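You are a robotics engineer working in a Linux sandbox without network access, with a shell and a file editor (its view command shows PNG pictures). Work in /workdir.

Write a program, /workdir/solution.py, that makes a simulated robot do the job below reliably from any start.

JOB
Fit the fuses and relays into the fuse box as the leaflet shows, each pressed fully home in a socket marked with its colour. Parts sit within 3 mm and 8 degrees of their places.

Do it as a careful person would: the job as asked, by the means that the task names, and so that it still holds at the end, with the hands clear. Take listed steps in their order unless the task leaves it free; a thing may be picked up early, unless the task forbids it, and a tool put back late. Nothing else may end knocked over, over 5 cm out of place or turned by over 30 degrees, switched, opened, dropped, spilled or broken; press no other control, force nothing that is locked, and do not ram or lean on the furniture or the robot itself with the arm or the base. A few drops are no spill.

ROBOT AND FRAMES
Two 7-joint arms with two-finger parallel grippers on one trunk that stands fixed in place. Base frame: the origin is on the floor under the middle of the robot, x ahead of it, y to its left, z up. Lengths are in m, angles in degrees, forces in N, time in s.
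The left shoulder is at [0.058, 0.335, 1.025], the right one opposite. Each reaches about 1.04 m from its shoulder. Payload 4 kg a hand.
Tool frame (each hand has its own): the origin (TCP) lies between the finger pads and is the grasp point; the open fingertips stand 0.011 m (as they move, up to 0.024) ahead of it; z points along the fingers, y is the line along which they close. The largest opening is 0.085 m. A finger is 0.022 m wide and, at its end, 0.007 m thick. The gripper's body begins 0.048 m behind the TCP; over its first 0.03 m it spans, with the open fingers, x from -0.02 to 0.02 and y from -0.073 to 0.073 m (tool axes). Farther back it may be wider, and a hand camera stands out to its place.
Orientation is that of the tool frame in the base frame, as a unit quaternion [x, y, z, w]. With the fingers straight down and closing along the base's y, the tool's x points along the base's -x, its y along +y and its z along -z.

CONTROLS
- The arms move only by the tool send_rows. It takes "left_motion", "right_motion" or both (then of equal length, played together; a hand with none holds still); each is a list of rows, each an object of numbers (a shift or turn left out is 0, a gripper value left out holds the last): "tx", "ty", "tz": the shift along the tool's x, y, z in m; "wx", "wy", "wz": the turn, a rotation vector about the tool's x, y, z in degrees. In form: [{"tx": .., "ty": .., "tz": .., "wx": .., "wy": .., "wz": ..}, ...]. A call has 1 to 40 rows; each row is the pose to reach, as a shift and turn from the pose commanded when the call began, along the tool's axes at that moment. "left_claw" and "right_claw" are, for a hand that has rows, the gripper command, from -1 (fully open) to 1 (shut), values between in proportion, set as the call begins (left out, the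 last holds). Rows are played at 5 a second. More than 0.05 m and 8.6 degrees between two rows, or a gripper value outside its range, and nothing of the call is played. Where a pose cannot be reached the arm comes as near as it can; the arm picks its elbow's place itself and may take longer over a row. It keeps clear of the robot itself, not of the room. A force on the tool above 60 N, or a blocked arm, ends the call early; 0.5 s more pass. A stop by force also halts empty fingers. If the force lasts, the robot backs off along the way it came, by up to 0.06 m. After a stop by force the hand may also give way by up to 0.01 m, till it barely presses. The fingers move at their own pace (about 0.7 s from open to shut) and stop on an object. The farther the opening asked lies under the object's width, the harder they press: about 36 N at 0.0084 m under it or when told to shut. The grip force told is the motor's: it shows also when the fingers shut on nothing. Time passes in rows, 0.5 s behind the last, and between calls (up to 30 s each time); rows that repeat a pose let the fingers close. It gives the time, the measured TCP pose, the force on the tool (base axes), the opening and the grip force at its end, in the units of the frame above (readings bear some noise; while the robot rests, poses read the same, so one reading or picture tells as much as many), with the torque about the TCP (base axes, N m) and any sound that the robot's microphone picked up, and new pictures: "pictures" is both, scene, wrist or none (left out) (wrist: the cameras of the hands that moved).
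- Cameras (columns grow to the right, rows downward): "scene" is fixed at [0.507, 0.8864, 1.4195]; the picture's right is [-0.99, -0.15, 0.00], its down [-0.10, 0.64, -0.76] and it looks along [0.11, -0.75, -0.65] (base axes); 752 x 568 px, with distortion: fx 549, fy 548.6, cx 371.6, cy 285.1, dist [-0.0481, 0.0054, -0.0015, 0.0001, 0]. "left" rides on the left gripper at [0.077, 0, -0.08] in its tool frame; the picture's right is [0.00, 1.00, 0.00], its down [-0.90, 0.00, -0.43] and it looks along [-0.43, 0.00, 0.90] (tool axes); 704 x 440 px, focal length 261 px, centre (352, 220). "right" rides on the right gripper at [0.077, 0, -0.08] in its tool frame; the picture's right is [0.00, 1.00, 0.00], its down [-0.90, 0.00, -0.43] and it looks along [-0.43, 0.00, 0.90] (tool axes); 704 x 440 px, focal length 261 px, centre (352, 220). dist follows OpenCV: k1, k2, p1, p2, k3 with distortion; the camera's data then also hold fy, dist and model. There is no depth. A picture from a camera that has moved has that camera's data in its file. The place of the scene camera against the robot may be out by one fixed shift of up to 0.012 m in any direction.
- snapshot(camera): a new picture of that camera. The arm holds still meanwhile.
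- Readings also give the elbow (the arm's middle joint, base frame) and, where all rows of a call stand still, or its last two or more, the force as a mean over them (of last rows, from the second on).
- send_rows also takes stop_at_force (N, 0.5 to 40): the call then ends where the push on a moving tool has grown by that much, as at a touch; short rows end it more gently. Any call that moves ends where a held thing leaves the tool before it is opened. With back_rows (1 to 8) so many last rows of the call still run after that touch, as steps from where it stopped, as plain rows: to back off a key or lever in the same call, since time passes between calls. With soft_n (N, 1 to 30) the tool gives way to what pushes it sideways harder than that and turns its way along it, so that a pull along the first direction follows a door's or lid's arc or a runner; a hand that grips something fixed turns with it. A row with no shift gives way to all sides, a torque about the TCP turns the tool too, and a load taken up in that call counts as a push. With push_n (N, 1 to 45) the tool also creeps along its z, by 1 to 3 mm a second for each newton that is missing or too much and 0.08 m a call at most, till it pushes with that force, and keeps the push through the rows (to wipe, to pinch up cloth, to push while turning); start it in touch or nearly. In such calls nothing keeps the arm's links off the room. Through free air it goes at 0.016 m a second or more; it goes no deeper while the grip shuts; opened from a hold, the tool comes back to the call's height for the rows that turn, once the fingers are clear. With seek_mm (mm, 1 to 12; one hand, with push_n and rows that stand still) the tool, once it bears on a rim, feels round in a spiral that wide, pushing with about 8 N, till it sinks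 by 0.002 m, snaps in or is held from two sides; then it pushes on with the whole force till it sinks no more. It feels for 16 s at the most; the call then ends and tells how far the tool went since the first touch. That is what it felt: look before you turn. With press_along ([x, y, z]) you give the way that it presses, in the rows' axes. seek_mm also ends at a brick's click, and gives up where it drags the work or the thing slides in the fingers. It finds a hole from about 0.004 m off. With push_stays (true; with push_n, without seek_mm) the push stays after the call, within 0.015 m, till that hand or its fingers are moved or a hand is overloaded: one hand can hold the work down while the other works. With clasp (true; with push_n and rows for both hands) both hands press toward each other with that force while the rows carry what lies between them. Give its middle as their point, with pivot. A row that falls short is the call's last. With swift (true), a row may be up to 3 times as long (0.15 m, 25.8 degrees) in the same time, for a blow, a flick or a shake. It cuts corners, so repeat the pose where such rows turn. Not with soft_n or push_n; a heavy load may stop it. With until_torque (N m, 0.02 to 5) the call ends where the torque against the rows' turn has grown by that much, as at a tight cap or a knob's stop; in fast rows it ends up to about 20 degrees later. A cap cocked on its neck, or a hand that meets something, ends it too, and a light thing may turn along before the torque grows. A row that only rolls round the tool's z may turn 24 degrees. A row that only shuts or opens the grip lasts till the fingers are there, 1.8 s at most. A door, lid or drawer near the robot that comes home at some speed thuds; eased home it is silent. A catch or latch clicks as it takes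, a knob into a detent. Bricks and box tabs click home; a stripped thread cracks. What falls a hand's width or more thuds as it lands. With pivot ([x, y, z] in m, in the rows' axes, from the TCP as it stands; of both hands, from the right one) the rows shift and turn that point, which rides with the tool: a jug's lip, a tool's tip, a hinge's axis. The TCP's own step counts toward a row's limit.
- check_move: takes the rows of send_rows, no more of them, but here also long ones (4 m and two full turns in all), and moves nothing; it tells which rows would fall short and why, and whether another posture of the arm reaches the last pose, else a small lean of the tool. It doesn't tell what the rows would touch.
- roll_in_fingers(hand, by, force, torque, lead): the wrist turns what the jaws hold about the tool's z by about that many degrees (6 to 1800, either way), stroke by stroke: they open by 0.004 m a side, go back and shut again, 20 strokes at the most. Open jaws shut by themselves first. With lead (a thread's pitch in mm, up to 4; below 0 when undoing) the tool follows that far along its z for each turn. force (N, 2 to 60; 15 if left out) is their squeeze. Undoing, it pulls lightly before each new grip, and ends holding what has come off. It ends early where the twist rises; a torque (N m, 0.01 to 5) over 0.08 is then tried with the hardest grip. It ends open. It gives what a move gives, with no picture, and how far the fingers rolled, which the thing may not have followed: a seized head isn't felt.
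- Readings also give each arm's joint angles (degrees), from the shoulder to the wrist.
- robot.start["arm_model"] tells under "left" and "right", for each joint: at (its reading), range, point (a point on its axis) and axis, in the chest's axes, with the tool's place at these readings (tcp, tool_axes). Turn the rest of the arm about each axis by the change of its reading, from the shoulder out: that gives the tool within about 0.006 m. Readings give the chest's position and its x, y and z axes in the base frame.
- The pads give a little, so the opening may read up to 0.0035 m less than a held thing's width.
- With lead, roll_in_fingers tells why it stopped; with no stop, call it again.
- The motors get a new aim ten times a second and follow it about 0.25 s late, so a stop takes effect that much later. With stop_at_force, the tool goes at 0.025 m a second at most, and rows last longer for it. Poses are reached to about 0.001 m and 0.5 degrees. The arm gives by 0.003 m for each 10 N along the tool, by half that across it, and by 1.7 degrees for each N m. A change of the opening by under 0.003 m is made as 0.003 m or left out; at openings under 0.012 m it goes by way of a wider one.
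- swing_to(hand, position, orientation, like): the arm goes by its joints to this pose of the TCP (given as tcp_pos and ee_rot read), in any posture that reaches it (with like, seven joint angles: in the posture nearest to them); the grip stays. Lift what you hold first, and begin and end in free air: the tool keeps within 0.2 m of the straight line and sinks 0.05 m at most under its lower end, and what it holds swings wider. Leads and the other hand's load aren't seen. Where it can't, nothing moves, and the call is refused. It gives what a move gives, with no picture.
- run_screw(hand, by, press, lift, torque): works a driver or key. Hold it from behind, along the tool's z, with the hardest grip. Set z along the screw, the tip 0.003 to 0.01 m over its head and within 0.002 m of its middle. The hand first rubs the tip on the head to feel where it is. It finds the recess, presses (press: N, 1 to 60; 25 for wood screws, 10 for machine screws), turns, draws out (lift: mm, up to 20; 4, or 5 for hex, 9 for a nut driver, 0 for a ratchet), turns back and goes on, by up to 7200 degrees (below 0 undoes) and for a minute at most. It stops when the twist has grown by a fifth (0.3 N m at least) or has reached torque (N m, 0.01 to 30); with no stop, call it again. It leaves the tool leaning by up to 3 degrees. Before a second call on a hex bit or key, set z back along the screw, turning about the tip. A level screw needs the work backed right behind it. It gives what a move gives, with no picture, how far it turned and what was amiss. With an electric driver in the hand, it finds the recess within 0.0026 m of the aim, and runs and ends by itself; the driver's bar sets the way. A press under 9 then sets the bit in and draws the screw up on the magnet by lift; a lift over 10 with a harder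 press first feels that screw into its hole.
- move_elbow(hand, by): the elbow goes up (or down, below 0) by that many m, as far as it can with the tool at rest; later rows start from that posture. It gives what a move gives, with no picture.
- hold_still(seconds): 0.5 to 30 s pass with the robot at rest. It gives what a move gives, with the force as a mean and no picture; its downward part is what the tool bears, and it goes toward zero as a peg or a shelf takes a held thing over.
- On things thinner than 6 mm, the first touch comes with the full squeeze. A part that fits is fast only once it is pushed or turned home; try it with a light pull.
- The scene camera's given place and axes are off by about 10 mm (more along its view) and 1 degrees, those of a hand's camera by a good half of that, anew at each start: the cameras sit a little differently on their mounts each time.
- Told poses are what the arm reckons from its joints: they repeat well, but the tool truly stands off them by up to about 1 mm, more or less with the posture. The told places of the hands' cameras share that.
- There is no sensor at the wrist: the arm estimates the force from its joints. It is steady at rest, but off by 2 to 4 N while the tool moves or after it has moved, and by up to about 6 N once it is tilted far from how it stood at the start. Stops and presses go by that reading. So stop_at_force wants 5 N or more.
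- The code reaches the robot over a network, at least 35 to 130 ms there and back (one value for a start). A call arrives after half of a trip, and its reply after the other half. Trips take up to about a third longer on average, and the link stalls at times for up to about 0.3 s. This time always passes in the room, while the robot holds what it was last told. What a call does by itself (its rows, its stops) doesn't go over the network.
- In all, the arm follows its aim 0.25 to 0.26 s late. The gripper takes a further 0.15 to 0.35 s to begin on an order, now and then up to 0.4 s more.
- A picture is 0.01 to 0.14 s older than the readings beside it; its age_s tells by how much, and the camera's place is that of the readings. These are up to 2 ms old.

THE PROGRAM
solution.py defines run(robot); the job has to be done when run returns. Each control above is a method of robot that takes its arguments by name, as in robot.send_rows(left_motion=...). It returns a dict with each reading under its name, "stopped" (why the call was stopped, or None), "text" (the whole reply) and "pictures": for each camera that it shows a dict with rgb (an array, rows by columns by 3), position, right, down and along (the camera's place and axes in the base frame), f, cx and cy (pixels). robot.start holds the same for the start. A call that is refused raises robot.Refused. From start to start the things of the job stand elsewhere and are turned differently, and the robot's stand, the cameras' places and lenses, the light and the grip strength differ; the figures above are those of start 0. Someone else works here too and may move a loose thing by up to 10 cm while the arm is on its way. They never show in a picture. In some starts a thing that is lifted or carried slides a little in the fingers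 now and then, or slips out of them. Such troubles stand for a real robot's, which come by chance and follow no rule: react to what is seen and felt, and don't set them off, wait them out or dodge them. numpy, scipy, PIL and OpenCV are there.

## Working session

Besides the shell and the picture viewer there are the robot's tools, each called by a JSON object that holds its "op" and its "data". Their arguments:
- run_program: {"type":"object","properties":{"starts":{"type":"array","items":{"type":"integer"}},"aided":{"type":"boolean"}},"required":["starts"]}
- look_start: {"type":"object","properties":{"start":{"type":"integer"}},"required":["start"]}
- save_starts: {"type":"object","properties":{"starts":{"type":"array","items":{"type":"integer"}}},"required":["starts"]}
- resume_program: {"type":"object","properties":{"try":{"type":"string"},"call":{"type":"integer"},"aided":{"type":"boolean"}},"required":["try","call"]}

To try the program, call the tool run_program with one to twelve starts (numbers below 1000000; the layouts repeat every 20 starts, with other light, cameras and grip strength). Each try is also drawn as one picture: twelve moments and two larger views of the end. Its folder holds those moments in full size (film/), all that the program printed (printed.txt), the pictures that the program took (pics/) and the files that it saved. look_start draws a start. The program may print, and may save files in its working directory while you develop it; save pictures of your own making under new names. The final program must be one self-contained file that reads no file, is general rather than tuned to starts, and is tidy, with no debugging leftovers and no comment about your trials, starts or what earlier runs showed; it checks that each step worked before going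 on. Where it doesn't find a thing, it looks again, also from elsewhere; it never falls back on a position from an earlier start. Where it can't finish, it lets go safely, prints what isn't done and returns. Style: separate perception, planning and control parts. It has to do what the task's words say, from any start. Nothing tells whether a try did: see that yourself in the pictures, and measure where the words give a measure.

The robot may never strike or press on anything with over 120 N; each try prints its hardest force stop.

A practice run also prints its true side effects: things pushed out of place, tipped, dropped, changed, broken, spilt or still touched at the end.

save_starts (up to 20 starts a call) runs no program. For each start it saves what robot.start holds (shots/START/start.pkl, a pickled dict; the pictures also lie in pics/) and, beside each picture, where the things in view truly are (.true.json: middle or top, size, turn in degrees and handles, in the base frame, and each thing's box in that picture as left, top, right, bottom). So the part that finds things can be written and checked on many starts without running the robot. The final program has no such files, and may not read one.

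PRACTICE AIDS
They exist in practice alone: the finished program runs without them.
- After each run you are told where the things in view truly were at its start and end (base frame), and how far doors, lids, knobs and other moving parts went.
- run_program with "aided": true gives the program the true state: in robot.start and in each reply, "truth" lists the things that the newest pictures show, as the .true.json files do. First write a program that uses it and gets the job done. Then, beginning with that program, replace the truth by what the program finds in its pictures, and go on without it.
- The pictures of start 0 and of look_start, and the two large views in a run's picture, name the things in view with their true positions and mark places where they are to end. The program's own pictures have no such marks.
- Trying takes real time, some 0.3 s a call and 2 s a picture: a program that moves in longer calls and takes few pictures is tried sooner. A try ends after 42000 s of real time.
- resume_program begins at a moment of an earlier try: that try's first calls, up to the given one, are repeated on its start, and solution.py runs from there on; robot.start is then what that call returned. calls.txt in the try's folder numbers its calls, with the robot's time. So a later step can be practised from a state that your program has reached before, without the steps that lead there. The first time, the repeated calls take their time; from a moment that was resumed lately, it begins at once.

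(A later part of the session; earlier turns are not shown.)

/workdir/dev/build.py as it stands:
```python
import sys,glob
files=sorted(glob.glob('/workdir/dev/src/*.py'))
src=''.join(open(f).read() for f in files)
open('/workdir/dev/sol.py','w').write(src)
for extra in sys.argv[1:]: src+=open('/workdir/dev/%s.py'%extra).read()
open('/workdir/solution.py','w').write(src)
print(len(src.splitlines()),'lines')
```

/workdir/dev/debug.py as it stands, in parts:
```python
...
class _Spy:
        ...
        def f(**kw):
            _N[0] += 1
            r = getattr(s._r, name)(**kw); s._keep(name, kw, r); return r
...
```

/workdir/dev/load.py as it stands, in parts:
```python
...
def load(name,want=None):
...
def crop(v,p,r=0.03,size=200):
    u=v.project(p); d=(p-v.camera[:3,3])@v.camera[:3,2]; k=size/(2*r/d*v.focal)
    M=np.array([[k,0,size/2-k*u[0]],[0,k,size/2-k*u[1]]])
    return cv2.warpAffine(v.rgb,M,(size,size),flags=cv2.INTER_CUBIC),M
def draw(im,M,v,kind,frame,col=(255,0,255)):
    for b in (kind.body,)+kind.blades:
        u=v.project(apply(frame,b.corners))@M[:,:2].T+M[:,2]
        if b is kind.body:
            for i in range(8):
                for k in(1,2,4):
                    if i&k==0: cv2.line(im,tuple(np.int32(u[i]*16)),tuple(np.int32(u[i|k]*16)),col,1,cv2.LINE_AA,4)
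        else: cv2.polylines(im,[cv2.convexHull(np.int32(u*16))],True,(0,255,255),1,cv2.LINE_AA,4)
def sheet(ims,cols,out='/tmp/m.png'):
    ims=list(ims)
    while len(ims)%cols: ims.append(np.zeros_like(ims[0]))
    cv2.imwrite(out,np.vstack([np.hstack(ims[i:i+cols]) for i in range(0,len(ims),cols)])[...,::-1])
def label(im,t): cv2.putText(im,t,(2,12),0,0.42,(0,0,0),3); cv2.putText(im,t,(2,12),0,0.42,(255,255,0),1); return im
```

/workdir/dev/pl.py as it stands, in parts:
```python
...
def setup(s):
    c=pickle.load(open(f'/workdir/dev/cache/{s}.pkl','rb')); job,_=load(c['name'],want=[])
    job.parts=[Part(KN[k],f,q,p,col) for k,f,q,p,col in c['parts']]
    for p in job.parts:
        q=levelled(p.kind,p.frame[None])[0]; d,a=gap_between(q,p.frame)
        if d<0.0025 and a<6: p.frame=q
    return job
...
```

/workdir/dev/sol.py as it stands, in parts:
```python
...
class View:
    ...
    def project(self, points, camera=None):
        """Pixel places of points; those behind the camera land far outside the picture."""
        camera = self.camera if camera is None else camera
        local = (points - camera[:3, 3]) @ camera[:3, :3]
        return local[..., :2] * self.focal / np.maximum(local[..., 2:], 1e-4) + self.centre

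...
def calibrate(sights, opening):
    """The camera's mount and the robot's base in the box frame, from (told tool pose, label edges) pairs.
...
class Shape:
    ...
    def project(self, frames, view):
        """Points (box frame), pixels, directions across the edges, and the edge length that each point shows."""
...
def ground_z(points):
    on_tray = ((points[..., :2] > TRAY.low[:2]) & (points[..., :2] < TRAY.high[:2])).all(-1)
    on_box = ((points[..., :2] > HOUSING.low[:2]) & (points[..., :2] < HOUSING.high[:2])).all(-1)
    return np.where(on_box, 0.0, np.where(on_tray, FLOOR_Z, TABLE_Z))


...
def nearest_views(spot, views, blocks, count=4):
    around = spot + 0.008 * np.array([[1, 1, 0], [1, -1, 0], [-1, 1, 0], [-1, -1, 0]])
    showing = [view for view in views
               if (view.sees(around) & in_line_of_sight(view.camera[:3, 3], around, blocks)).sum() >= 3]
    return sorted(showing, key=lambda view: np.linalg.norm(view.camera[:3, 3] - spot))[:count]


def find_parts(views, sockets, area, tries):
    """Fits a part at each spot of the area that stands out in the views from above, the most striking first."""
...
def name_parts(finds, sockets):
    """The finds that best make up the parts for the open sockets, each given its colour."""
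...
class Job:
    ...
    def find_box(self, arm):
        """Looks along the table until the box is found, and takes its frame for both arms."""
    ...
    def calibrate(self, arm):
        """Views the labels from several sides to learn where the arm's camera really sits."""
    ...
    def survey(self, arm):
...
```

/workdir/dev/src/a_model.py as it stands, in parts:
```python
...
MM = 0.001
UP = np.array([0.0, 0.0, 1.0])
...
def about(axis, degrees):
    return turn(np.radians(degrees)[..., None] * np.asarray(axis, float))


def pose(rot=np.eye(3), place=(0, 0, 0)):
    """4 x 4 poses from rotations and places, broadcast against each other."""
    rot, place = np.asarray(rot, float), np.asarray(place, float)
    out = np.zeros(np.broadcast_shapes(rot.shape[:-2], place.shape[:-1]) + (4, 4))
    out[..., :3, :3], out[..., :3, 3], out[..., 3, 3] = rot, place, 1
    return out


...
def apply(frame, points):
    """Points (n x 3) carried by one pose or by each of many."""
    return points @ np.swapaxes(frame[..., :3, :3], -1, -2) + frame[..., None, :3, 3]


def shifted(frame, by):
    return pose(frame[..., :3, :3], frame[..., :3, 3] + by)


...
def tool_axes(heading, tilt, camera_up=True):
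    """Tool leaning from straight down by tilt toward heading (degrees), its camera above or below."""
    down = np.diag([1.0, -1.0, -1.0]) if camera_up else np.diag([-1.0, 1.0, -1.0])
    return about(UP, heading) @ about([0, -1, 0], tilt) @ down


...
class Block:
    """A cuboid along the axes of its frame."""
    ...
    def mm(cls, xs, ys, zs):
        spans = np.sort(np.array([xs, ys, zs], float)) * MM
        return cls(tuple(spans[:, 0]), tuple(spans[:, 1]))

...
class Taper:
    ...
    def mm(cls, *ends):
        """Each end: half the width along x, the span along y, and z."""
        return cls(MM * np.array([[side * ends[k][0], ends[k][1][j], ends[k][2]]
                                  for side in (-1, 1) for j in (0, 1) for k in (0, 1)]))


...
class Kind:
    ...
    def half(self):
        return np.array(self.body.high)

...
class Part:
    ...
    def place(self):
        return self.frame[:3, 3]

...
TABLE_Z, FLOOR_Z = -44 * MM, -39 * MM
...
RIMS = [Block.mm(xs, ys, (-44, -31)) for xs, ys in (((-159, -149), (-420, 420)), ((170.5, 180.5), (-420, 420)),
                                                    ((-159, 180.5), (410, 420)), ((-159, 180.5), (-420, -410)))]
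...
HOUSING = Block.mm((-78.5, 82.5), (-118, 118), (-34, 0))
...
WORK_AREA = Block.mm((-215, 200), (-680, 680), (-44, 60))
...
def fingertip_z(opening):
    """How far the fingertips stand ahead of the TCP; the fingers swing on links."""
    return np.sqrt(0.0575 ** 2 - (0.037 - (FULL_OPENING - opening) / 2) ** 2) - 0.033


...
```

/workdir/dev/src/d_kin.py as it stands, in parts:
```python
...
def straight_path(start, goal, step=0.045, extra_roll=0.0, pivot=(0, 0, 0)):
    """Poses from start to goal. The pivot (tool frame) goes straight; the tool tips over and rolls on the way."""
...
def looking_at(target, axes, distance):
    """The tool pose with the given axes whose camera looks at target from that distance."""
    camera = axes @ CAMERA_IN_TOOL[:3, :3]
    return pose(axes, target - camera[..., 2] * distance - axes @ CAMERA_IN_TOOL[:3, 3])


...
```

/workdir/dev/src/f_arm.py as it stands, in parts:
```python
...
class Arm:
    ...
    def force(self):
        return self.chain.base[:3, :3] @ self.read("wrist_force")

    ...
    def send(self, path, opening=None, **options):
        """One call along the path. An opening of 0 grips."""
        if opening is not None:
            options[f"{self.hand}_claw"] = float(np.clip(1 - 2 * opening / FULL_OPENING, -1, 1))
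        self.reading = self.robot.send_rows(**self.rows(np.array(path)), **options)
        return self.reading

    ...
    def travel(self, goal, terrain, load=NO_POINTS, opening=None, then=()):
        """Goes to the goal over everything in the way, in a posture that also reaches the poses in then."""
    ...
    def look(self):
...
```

```bash
cd /workdir
cat > dev/exp1.py <<'E'

def _do(self):
    self.find_box(self.arms[0]); views=[]
    for arm in self.arms:
        self.calibrate(arm); views+=self.survey(arm)
    self.parts=name_parts(find_parts(views,self.sockets,WORK_AREA,30),self.sockets)
    L,R=self.arms
    def tip(p,rot,w=0.0): return pose(rot,np.array(p)-rot[:,2]*fingertip_z(w))
    def near(x,y): return min(self.parts,key=lambda p:np.linalg.norm(p.place[:2]-np.array([x,y])*MM))
    def line(arm,goal,step=0.01,**k): return arm.send(straight_path(arm.pose,goal,step),**k)
    rot=tool_axes(0,10)
    L.travel(tip([0,0.155,0.02],rot),self.terrain,opening=0)
    for d in (2,5,8,12,18,24,29):
        line(L,tip([0,0.152,-d*MM],rot)); line(L,tip([0,0.152,-d*MM],rot))
        r=line(L,tip([0,0.118,-d*MM],rot),0.002,stop_at_force=5)
        t=apply(L.pose,np.array([[0,0,fingertip_z(0)]]))[0]
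        print('depth',d,(t*1e3).round(1),'rel',round(t[1]*1e3-118,1),L.force.round(1),bool(r['stopped']))
    line(L,tip([0,0.155,-0.029],rot)); line(L,tip([0,0.155,0.03],rot))
    def report(arm,p,name):
        vs=[]
        for dx,dy in((-0.03,0.03),(-0.03,-0.03),(-0.08,0)):
            arm.travel(looking_at(np.r_[p.place[:2]+[dx,dy],FLOOR_Z],tool_axes(0,25),0.18),self.terrain,opening=0.004); vs.append(arm.look())
        F=find_parts(vs,self.sockets,Block((p.place[0]-0.06,p.place[1]-0.06,0),(p.place[0]+0.06,p.place[1]+0.06,0)),5)
        yaw=lambda q:round(np.degrees(np.arctan2(q.frame[1,0],q.frame[0,0])))
        q=min([f for f in F if f.kind is p.kind],key=lambda f:abs(f.paint-p.paint))
        print(name,p,(p.place*1e3).round(1),yaw(p),'->',((q.place-p.place)*1e3).round(1),yaw(q),round(q.quality,2)); p.frame=q.frame
    def drag(arm,p,depth,by,twist,tilt):
        rot=tool_axes(0,tilt); top=p.place+p.kind.half[2]*UP
        T=lambda q,r: shifted(tip(q,r),r[:,0]*11*MM*(tilt>0))
        arm.travel(T(top+0.02*UP,rot),self.terrain,opening=0); line(arm,T(top+0.003*UP,rot))
        line(arm,T(top-depth*MM*UP,rot),0.003); f=arm.force; a=arm.pose
        goal=T(top+np.array(by)*MM,about(UP,twist)@rot); goal[2,3]=a[2,3]
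        line(arm,goal,0.004); print('drag F',f.round(1),arm.force.round(1),((arm.pose-goal)[:3,3]*1e3).round(1))
        line(arm,shifted(arm.pose,0.04*UP)); report(arm,p,'drag %s %s'%(by,twist))
    drag(L,near(70,158),4,(0,25,0),0,15)
    drag(L,near(27,434),4,(-25,0,0),0,0)
    drag(L,near(100,193),7,(0,25,0),30,20)
    drag(R,near(38,-239),5,(30,0,0),0,5)
    def pinch(arm,p,off,by):
        yaw=np.degrees(np.arctan2(p.frame[1,0],p.frame[0,0])); h=(yaw+off+90)%180-90
        rot=tool_axes(h,4); c=apply(p.frame,np.array([[(p.kind.tip-p.kind.half[0])/2,0,0]]))[0]; c[2]=ground_z(c)+0.8*MM
        arm.travel(tip(c+0.03*UP,rot,0.02),self.terrain,opening=2*np.hypot(p.kind.half[1],p.kind.half[1]*1.2)+0.006); line(arm,tip(c,rot,0.02)); line(arm,tip(c,rot,0.02))
        arm.send([arm.pose],opening=0); w=arm.opening; line(arm,shifted(arm.pose,0.03*UP)); arm.look()
        line(arm,shifted(arm.pose,np.array(by)*MM)); line(arm,shifted(arm.pose,-0.0295*UP)); w2=arm.opening
        arm.send([arm.pose],opening=w+0.01); line(arm,shifted(arm.pose,0.03*UP)); print('pinch w',w,w2); report(arm,p,'pinch %s %s'%(off,by))
    pinch(L,near(27,482),45,(0,20,0))
    pinch(L,near(-75,381),20,(-35,0,0))
    pinch(R,near(68,-239),45,(10,0,0))
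Job.do=_do
E
python3 dev/build.py exp1 debug
```

```text
1539 lines
```

{"op": "run_program", "data": {"starts": [0]}}

```text
start 0: the program ran to its end; ended at 294 s after 241 calls; force stops 0; side effects: none; picture: runs/010_start0/film.png
truly, at the start (base frame, m): ten amp fuse middle [0.557, 0.112, 0.748], turned -102.0 degrees; fifteen amp fuse middle [0.713, 0.551, 0.743], turned 63.0 degrees; five amp fuse middle [0.714, 0.503, 0.743], turned -132.0 degrees; twenty amp fuse middle [0.815, 0.402, 0.748], turned 110.0 degrees; thirty amp fuse middle [0.689, 0.314, 0.748], turned 10.0 degrees; fifteen amp fuse middle [0.758, 0.232, 0.748], turned 116.0 degrees; ten amp fuse middle [0.805, 0.36, 0.748], turned 27.0 degrees; thirty amp fuse middle [0.613, 0.45, 0.748], turned 115.0 degrees; five amp fuse middle [0.635, 0.382, 0.748], turned 97.0 degrees; twenty amp fuse middle [0.788, 0.266, 0.748], turned 76.0 degrees; large forty amp fuse middle [0.732, -0.172, 0.749], turned -31.0 degrees; large sixty amp fuse middle [0.51, -0.2, 0.744], turned -11.0 degrees; large fifty amp fuse middle [0.798, -0.147, 0.749], turned 149.0 degrees; large forty amp fuse middle [0.65, -0.275, 0.749], turned 77.0 degrees; horn relay middle [0.562, -0.14, 0.759], turned -167.0 degrees; fan relay middle [0.746, -0.279, 0.759], turned 166.0 degrees
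truly, at the end (base frame, m): ten amp fuse middle [0.557, 0.112, 0.748], turned -102.0 degrees; fifteen amp fuse middle [0.688, 0.57, 0.743], turned 63.0 degrees; five amp fuse middle [0.714, 0.503, 0.743], turned -132.0 degrees; twenty amp fuse middle [0.815, 0.401, 0.748], turned 110.0 degrees; thirty amp fuse middle [0.689, 0.314, 0.748], turned 10.0 degrees; fifteen amp fuse middle [0.757, 0.232, 0.748], turned 114.0 degrees; ten amp fuse middle [0.805, 0.36, 0.748], turned 27.0 degrees; thirty amp fuse middle [0.613, 0.45, 0.748], turned 151.0 degrees; five amp fuse middle [0.635, 0.382, 0.748], turned 97.0 degrees; twenty amp fuse middle [0.788, 0.266, 0.748], turned 131.0 degrees; large forty amp fuse middle [0.742, -0.175, 0.749], turned -121.0 degrees; large sixty amp fuse middle [0.51, -0.2, 0.744], turned -11.0 degrees; large fifty amp fuse middle [0.798, -0.147, 0.749], turned 149.0 degrees; large forty amp fuse middle [0.65, -0.275, 0.749], turned 77.0 degrees; horn relay middle [0.562, -0.14, 0.759], turned -167.0 degrees; fan relay middle [0.746, -0.279, 0.759], turned 165.0 degrees
depth 2 [  0.  127.8  -2.1] rel 9.8 [0.7 0.8 0.8] True
depth 5 [ -0.5 128.   -4.9] rel 10.0 [ 0.2  1.7 -0.2] True
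depth 8 [ -0.2 133.2  -7.6] rel 15.2 [-0.   1.7  0.4] True
depth 12 [ -0.  134.3 -11.4] rel 16.3 [1.2 1.5 0.2] True
depth 18 [  0.3 134.  -18. ] rel 16.0 [-0.2  1.9  1.3] True
depth 24 [ -0.5 134.4 -24. ] rel 16.4 [ 0.4  1.  -0.2] True
depth 29 [  0.5 134.1 -28.4] rel 16.1 [1.  2.4 0. ] True
drag F [-1.3  0.6  5.3] [-0.3 -0.3  0.2] [-0.9 -0.6 -4. ]
drag (0, 25, 0) 0 blue fuse [ 70.6 158.7 -36.5] 116 -> [-0.5  0.3  0. ] 113 0.8
drag F [-0.7  1.1  5.8] [2.6 0.6 3.9] [ 1.2 -0.3  0.2]
drag (-25, 0, 0) 0 blue fuse [ 22.3 476.7 -41.5] 64 -> [-25.7  -0.6   0. ] 63 0.82
drag F [-2.2 -0.1  9. ] [-0.8 -2.3  3.2] [-0.3 -1.1 -4.5]
drag (0, 25, 0) 30 yellow fuse [ 98.3 194.2 -36.5] 76 -> [-0.3 -1.2 -0. ] 76 0.74
drag F [-0.9 -2.   7.1] [ 0.6  1.1 -0.3] [-0.2 -0.1 -5. ]
drag (30, 0, 0) 0 orange large fuse [  38.7 -238.7  -34.5] -30 -> [-0.8 -2.9 -0. ] -27 0.78
pinch w 0.0248 0.0248
pinch 45 (0, 20, 0) blue fuse [ -3.3 476.1 -41.5] 63 -> [ 0.9 20.2  0. ] 64 0.78
pinch w 0.0 0.0
pinch 20 (-35, 0, 0) green fuse [-75.2 375.6 -36.5] 114 -> [ 0.3 -0.1  0. ] 113 0.82
pinch w 0.0422 0.0422
pinch 45 (10, 0, 0) orange large fuse [  37.9 -241.6  -34.5] -27 -> [10.8 -1.1 -0. ] -26 0.74
calls 241 cpu 37 wall 375 began Fri Jan  1 11:45:35 2027
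```

```bash
cd /workdir && cat > /tmp/t.py <<'E'
import sys; sys.path.insert(0,'/workdir/dev')
from pl import *
ims=[]
for s,pts in {14:[(-143.6,404.3)],15:[(-140.9,392.6)],6:[(-154.9,-410.6),(103.5,399),(-140,176)],5:[(-142,-411),(60,-396),(-143.8,298)],18:[(0,-179),(-35,399)],12:[(-152,-71)],16:[(116,-450),(-138.8,-382)],10:[(85,405),(126,20),(-139,98)],11:[(-170,88)],2:[(121,68)]}.items():
    c=pickle.load(open(f'/workdir/dev/cache/{s}.pkl','rb')); job,V=load(c['name']); V=[v for v in V if v.tag=='survey']; P=setup(s).parts
    for x,y in pts:
        p=min(P,key=lambda p:np.linalg.norm(p.place[:2]*1e3-[x,y]))
        v=(nearest_views(p.place,V,[HOUSING])+V)[0]; im,M=crop(v,p.place,0.04,230); draw(im,M,v,p.kind,p.frame)
        for b in RIMS:
            c=b.corners
            for i in range(8):
                for k in (2,4):
                    if i&k==0 and i&1:
                        q=np.linspace(c[i],c[i|k],200); q=q[np.linalg.norm(q-p.place,axis=1)<0.06]
                        if len(q): cv2.polylines(im,[np.int32((v.project(q)@M[:,:2].T+M[:,2])*16)],False,(0,255,0),1,cv2.LINE_AA,4)
        ims.append(label(im,f'{s} {p} {p.quality:.2f}'))
sheet(ims,6)
E
python3 /tmp/t.py
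```

```text
(no output)
```

View /tmp/m.png

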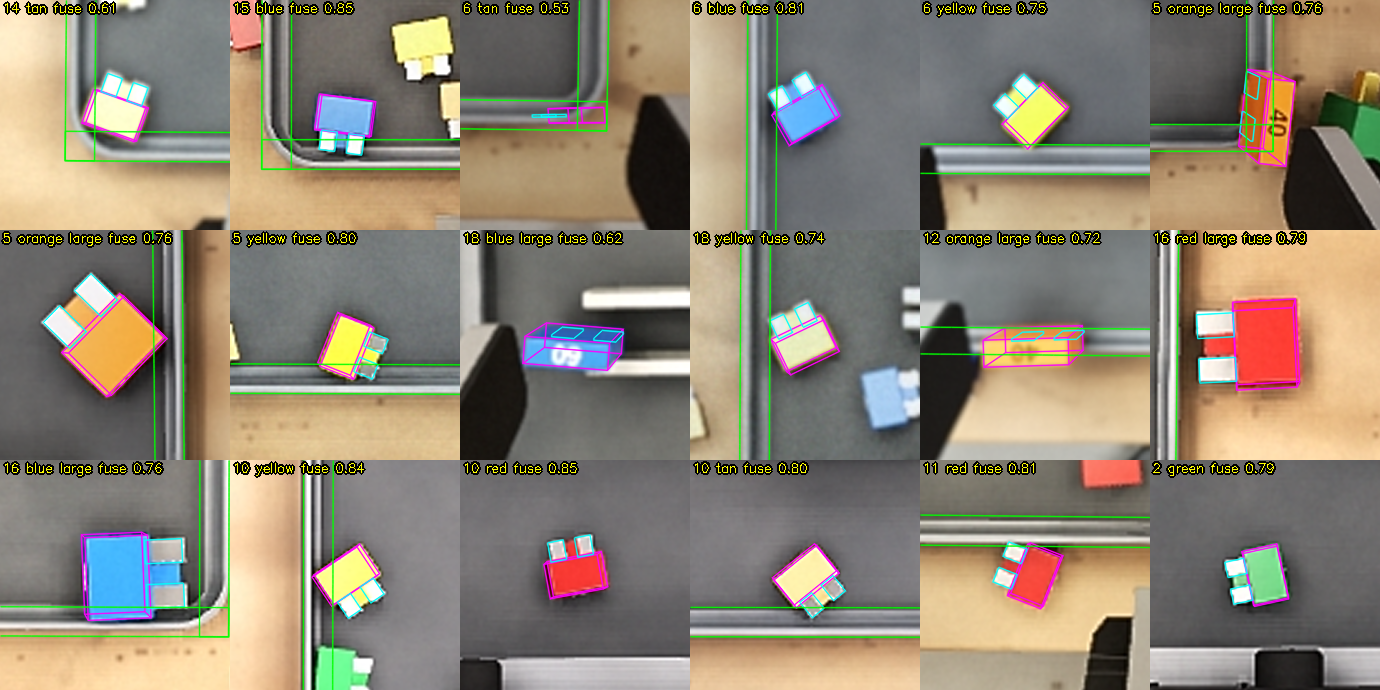

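```bash
cd /workdir
cat > dev/exp1.py <<'E'

def _do(self):
    self.find_box(self.arms[0]); views=[]
    L,R=self.arms
    self.calibrate(L); views+=self.survey(L)
    self.parts=find_parts(views,self.sockets,Block.mm((-215,200),(0,600),(0,1)),20)
    def tip(p,rot,w=0.0): return pose(rot,np.array(p)-rot[:,2]*fingertip_z(w))
    def near(x,y): return min(self.parts,key=lambda p:np.linalg.norm(p.place[:2]-np.array([x,y])*MM))
    def line(arm,goal,step=0.01,**k): return arm.send(straight_path(arm.pose,goal,step),**k)
    def now(): return apply(L.pose,np.array([[0,0,fingertip_z(0)]]))[0]*1e3
    def side(name,p,way,far,heading=0):
        rot=tool_axes(heading,0); p=np.array(p)*MM; way=np.array(way)
        L.travel(tip(p+0.025*UP,rot),self.terrain,opening=0); line(L,tip(p,rot)); line(L,tip(p,rot)); f0=L.force
        line(L,tip(p+way*far*MM,rot),0.003); a=now(); f=L.force-f0
        line(L,shifted(L.pose,-way*0.008)); print(name,a.round(1),'aim',(p*1e3+way*far).round(1),f.round(1))
    def top(name,p,heading=0):
        rot=tool_axes(heading,0); p=np.array(p)*MM
        L.travel(tip(p+0.02*UP,rot),self.terrain,opening=0); line(L,tip(p+0.006*UP,rot)); line(L,tip(p-0.003*UP,rot),0.003); print(name,now().round(1),L.force.round(1)); line(L,shifted(L.pose,0.02*UP))
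    top('floor',(-120,250,-39)); top('front rim',(-156,250,-32)); top('table',(-100,460,-44)); top('side rim',(-100,417,-32)); top('rail',(-84,250,-31))
    top('plate',(0,140,-34)); top('box',(20,110,0),90)
    side('front rim in (+11)',(-133,250,-37.5),(-1,0,0),14)
    side('front rim in high (+11)',(-133,250,-34),(-1,0,0),14)
    side('front rim out (-11)',(-177,250,-41),(1,0,0),11)
    side('side rim in (-11)',(-110,393,-37.5),(0,1,0),15,90)
    side('side rim in (-7.5)',(-110,396,-37.5),(0,1,0),15,0)
    side('side rim out (+11)',(-110,438,-41),(0,-1,0),11,90)
    side('rail front (-11)',(-108,250,-37),(1,0,0),10)
    side('rail back (+11)',(-60,250,-37),(-1,0,0),10)
    side('rail end (+11)',(-24,382,-37),(0,-1,0),10,90)
    side('plate side (+11)',(0,157,-37.5),(0,-1,0),10,90)
    side('housing side (+11)',(0,135,-20),(0,-1,0),10,90)
    def report(arm,p,name):
        vs=[]
        for dx,dy in((-0.03,0.03),(-0.03,-0.03)):
            arm.travel(looking_at(np.r_[p.place[:2]+[dx,dy],FLOOR_Z],tool_axes(0,25),0.18),self.terrain,opening=0.004); vs.append(arm.look())
        F=find_parts(vs,self.sockets,Block((p.place[0]-0.04,p.place[1]-0.04,0),(p.place[0]+0.04,p.place[1]+0.04,0)),4)
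        yaw=lambda q:round(np.degrees(np.arctan2(q.frame[1,0],q.frame[0,0])))
        q=min([f for f in F if f.kind is p.kind],key=lambda f:abs(f.paint-p.paint))
        print(name,(p.place*1e3).round(1),yaw(p),'->',((q.place-p.place)*1e3).round(1),yaw(q),round(q.quality,2)); p.frame=q.frame
    def drag(arm,p,depth,by):
        rot=tool_axes(0,0); top=p.place+p.kind.half[2]*UP
        arm.travel(tip(top+0.02*UP,rot),self.terrain,opening=0); line(arm,tip(top+0.003*UP,rot))
        line(arm,tip(top-depth*MM*UP,rot),0.003); f=arm.force; a=arm.pose
        line(arm,shifted(a,np.array(by)*MM),0.003); print('drag F',f.round(1),arm.force.round(1),((arm.pose-a)[:3,3]*1e3).round(1))
        line(arm,shifted(arm.pose,0.04*UP)); report(arm,p,'drag %s %s'%(depth,by))
    drag(L,near(-130,44),1.5,(0,15,0))
    drag(L,near(-130,50),6,(0,15,0))
    drag(L,near(-54,308),4,(0,15,0))
Job.do=_do
E
python3 dev/build.py exp1 debug
```

```text
1539 lines
```

{"op": "run_program", "data": {"starts": [0]}}

```text
start 0: the program ran to its end; ended at 247 s after 191 calls; force stops 0; side effects: none; picture: runs/011_start0/film.png
truly, at the start (base frame, m): ten amp fuse middle [0.557, 0.112, 0.748], turned -102.0 degrees; fifteen amp fuse middle [0.713, 0.551, 0.743], turned 63.0 degrees; five amp fuse middle [0.714, 0.503, 0.743], turned -132.0 degrees; twenty amp fuse middle [0.815, 0.402, 0.748], turned 110.0 degrees; thirty amp fuse middle [0.689, 0.314, 0.748], turned 10.0 degrees; fifteen amp fuse middle [0.758, 0.232, 0.748], turned 116.0 degrees; ten amp fuse middle [0.805, 0.36, 0.748], turned 27.0 degrees; thirty amp fuse middle [0.613, 0.45, 0.748], turned 115.0 degrees; five amp fuse middle [0.635, 0.382, 0.748], turned 97.0 degrees; twenty amp fuse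 middle [0.788, 0.266, 0.748], turned 76.0 degrees; large forty amp fuse middle [0.732, -0.172, 0.749], turned -31.0 degrees; large sixty amp fuse middle [0.51, -0.2, 0.744], turned -11.0 degrees; large fifty amp fuse middle [0.798, -0.147, 0.749], turned 149.0 degrees; large forty amp fuse middle [0.65, -0.275, 0.749], turned 77.0 degrees; horn relay middle [0.562, -0.14, 0.759], turned -167.0 degrees; fan relay middle [0.746, -0.279, 0.759], turned 166.0 degrees
truly, at the end (base frame, m): ten amp fuse middle [0.557, 0.112, 0.748], turned -135.0 degrees; fifteen amp fuse middle [0.713, 0.551, 0.743], turned 63.0 degrees; five amp fuse middle [0.714, 0.503, 0.743], turned -132.0 degrees; twenty amp fuse middle [0.815, 0.401, 0.748], turned 110.0 degrees; thirty amp fuse middle [0.689, 0.314, 0.748], turned 10.0 degrees; fifteen amp fuse middle [0.758, 0.232, 0.748], turned 116.0 degrees; ten amp fuse middle [0.805, 0.36, 0.748], turned 27.0 degrees; thirty amp fuse middle [0.613, 0.45, 0.748], turned 114.0 degrees; five amp fuse middle [0.635, 0.382, 0.748], turned 142.0 degrees; twenty amp fuse middle [0.788, 0.266, 0.748], turned 76.0 degrees; large forty amp fuse middle [0.732, -0.172, 0.749], turned -31.0 degrees; large sixty amp fuse middle [0.51, -0.2, 0.744], turned -11.0 degrees; large fifty amp fuse middle [0.798, -0.147, 0.749], turned 149.0 degrees; large forty amp fuse middle [0.65, -0.275, 0.749], turned 77.0 degrees; horn relay middle [0.562, -0.14, 0.759], turned -167.0 degrees; fan relay middle [0.746, -0.279, 0.759], turned 165.0 degrees
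floor [-119.6  250.1  -38.4] [-1.6  0.4  6.4]
front rim [-155.2  250.   -30.5] [-1.4  0.8  8.3]
table [-99.8 460.4 -43.4] [-2.7 -0.3  8.1]
side rim [-99.5 416.9 -30.4] [-0.6  0.2  8.7]
rail [-84.2 250.  -30.2] [-1.9 -0.5  6.3]
plate [  0.2 140.  -30.4] [-4.1  2.6  9.6]
box [ 20.4 109.7  -0.3] [-0.8  2.5  3.8]
front rim in (+11) [-144.6  250.   -37.1] aim [-147.   250.   -37.5] [4.8 0.8 0. ]
front rim in high (+11) [-144.4  249.2  -33.8] aim [-147.  250.  -34.] [ 4.4 -0.1 -0.4]
front rim out (-11) [-169.4  249.7  -40.3] aim [-166.  250.  -41.] [-4.6 -1.1  2.1]
side rim in (-11) [-109.5  404.8  -37.8] aim [-110.   408.   -37.5] [-0.9 -4.8  0.1]
side rim in (-7.5) [-110.6  405.3  -36.9] aim [-110.   411.   -37.5] [-1.1 -8.2  2.8]
side rim out (+11) [-109.5  429.9  -40.4] aim [-110.  427.  -41.] [ 0.9  5.  -0.8]
rail front (-11) [-101.3  250.3  -37.4] aim [-98. 250. -37.] [-5.4  1.3  0.4]
rail back (+11) [-65.9 250.3 -36.5] aim [-70. 250. -37.] [ 6.3  0.1 -1.2]
rail end (+11) [-24.4 375.2 -36.5] aim [-24. 372. -37.] [0.4 4.9 1.3]
plate side (+11) [ -0.  150.5 -37.2] aim [  0.  147.  -37.5] [-0.4  4.7  0.2]
housing side (+11) [ -0.3 132.7 -20.5] aim [  0. 125. -20.] [-2.3  7.8 -0.9]
drag F [-1.3 -0.7  3.3] [0.9 0.2 0.1] [ 0.2 15.5 -2.1]
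drag 1.5 (0, 15, 0) [-130.5   44.5  -36.5] -101 -> [0.3 0.2 0. ] -100 0.84
drag F [-3.1  3.  11.4] [-1.3 -4.2 10.1] [1.7 9.5 0. ]
drag 6 (0, 15, 0) [-130.1   44.7  -36.5] -100 -> [ 0.1  0.8 -0. ] -99 0.84
drag F [-2.1 -1.5  7.8] [ 0.6 -0.5  4.3] [ 1.3 14.4 -0.3]
drag 4 (0, 15, 0) [-54.2 307.9 -36.5] 97 -> [0.5 0.7 0. ] 97 0.8
calls 191 cpu 17 wall 270 began Fri Jan  1 11:53:53 2027
```

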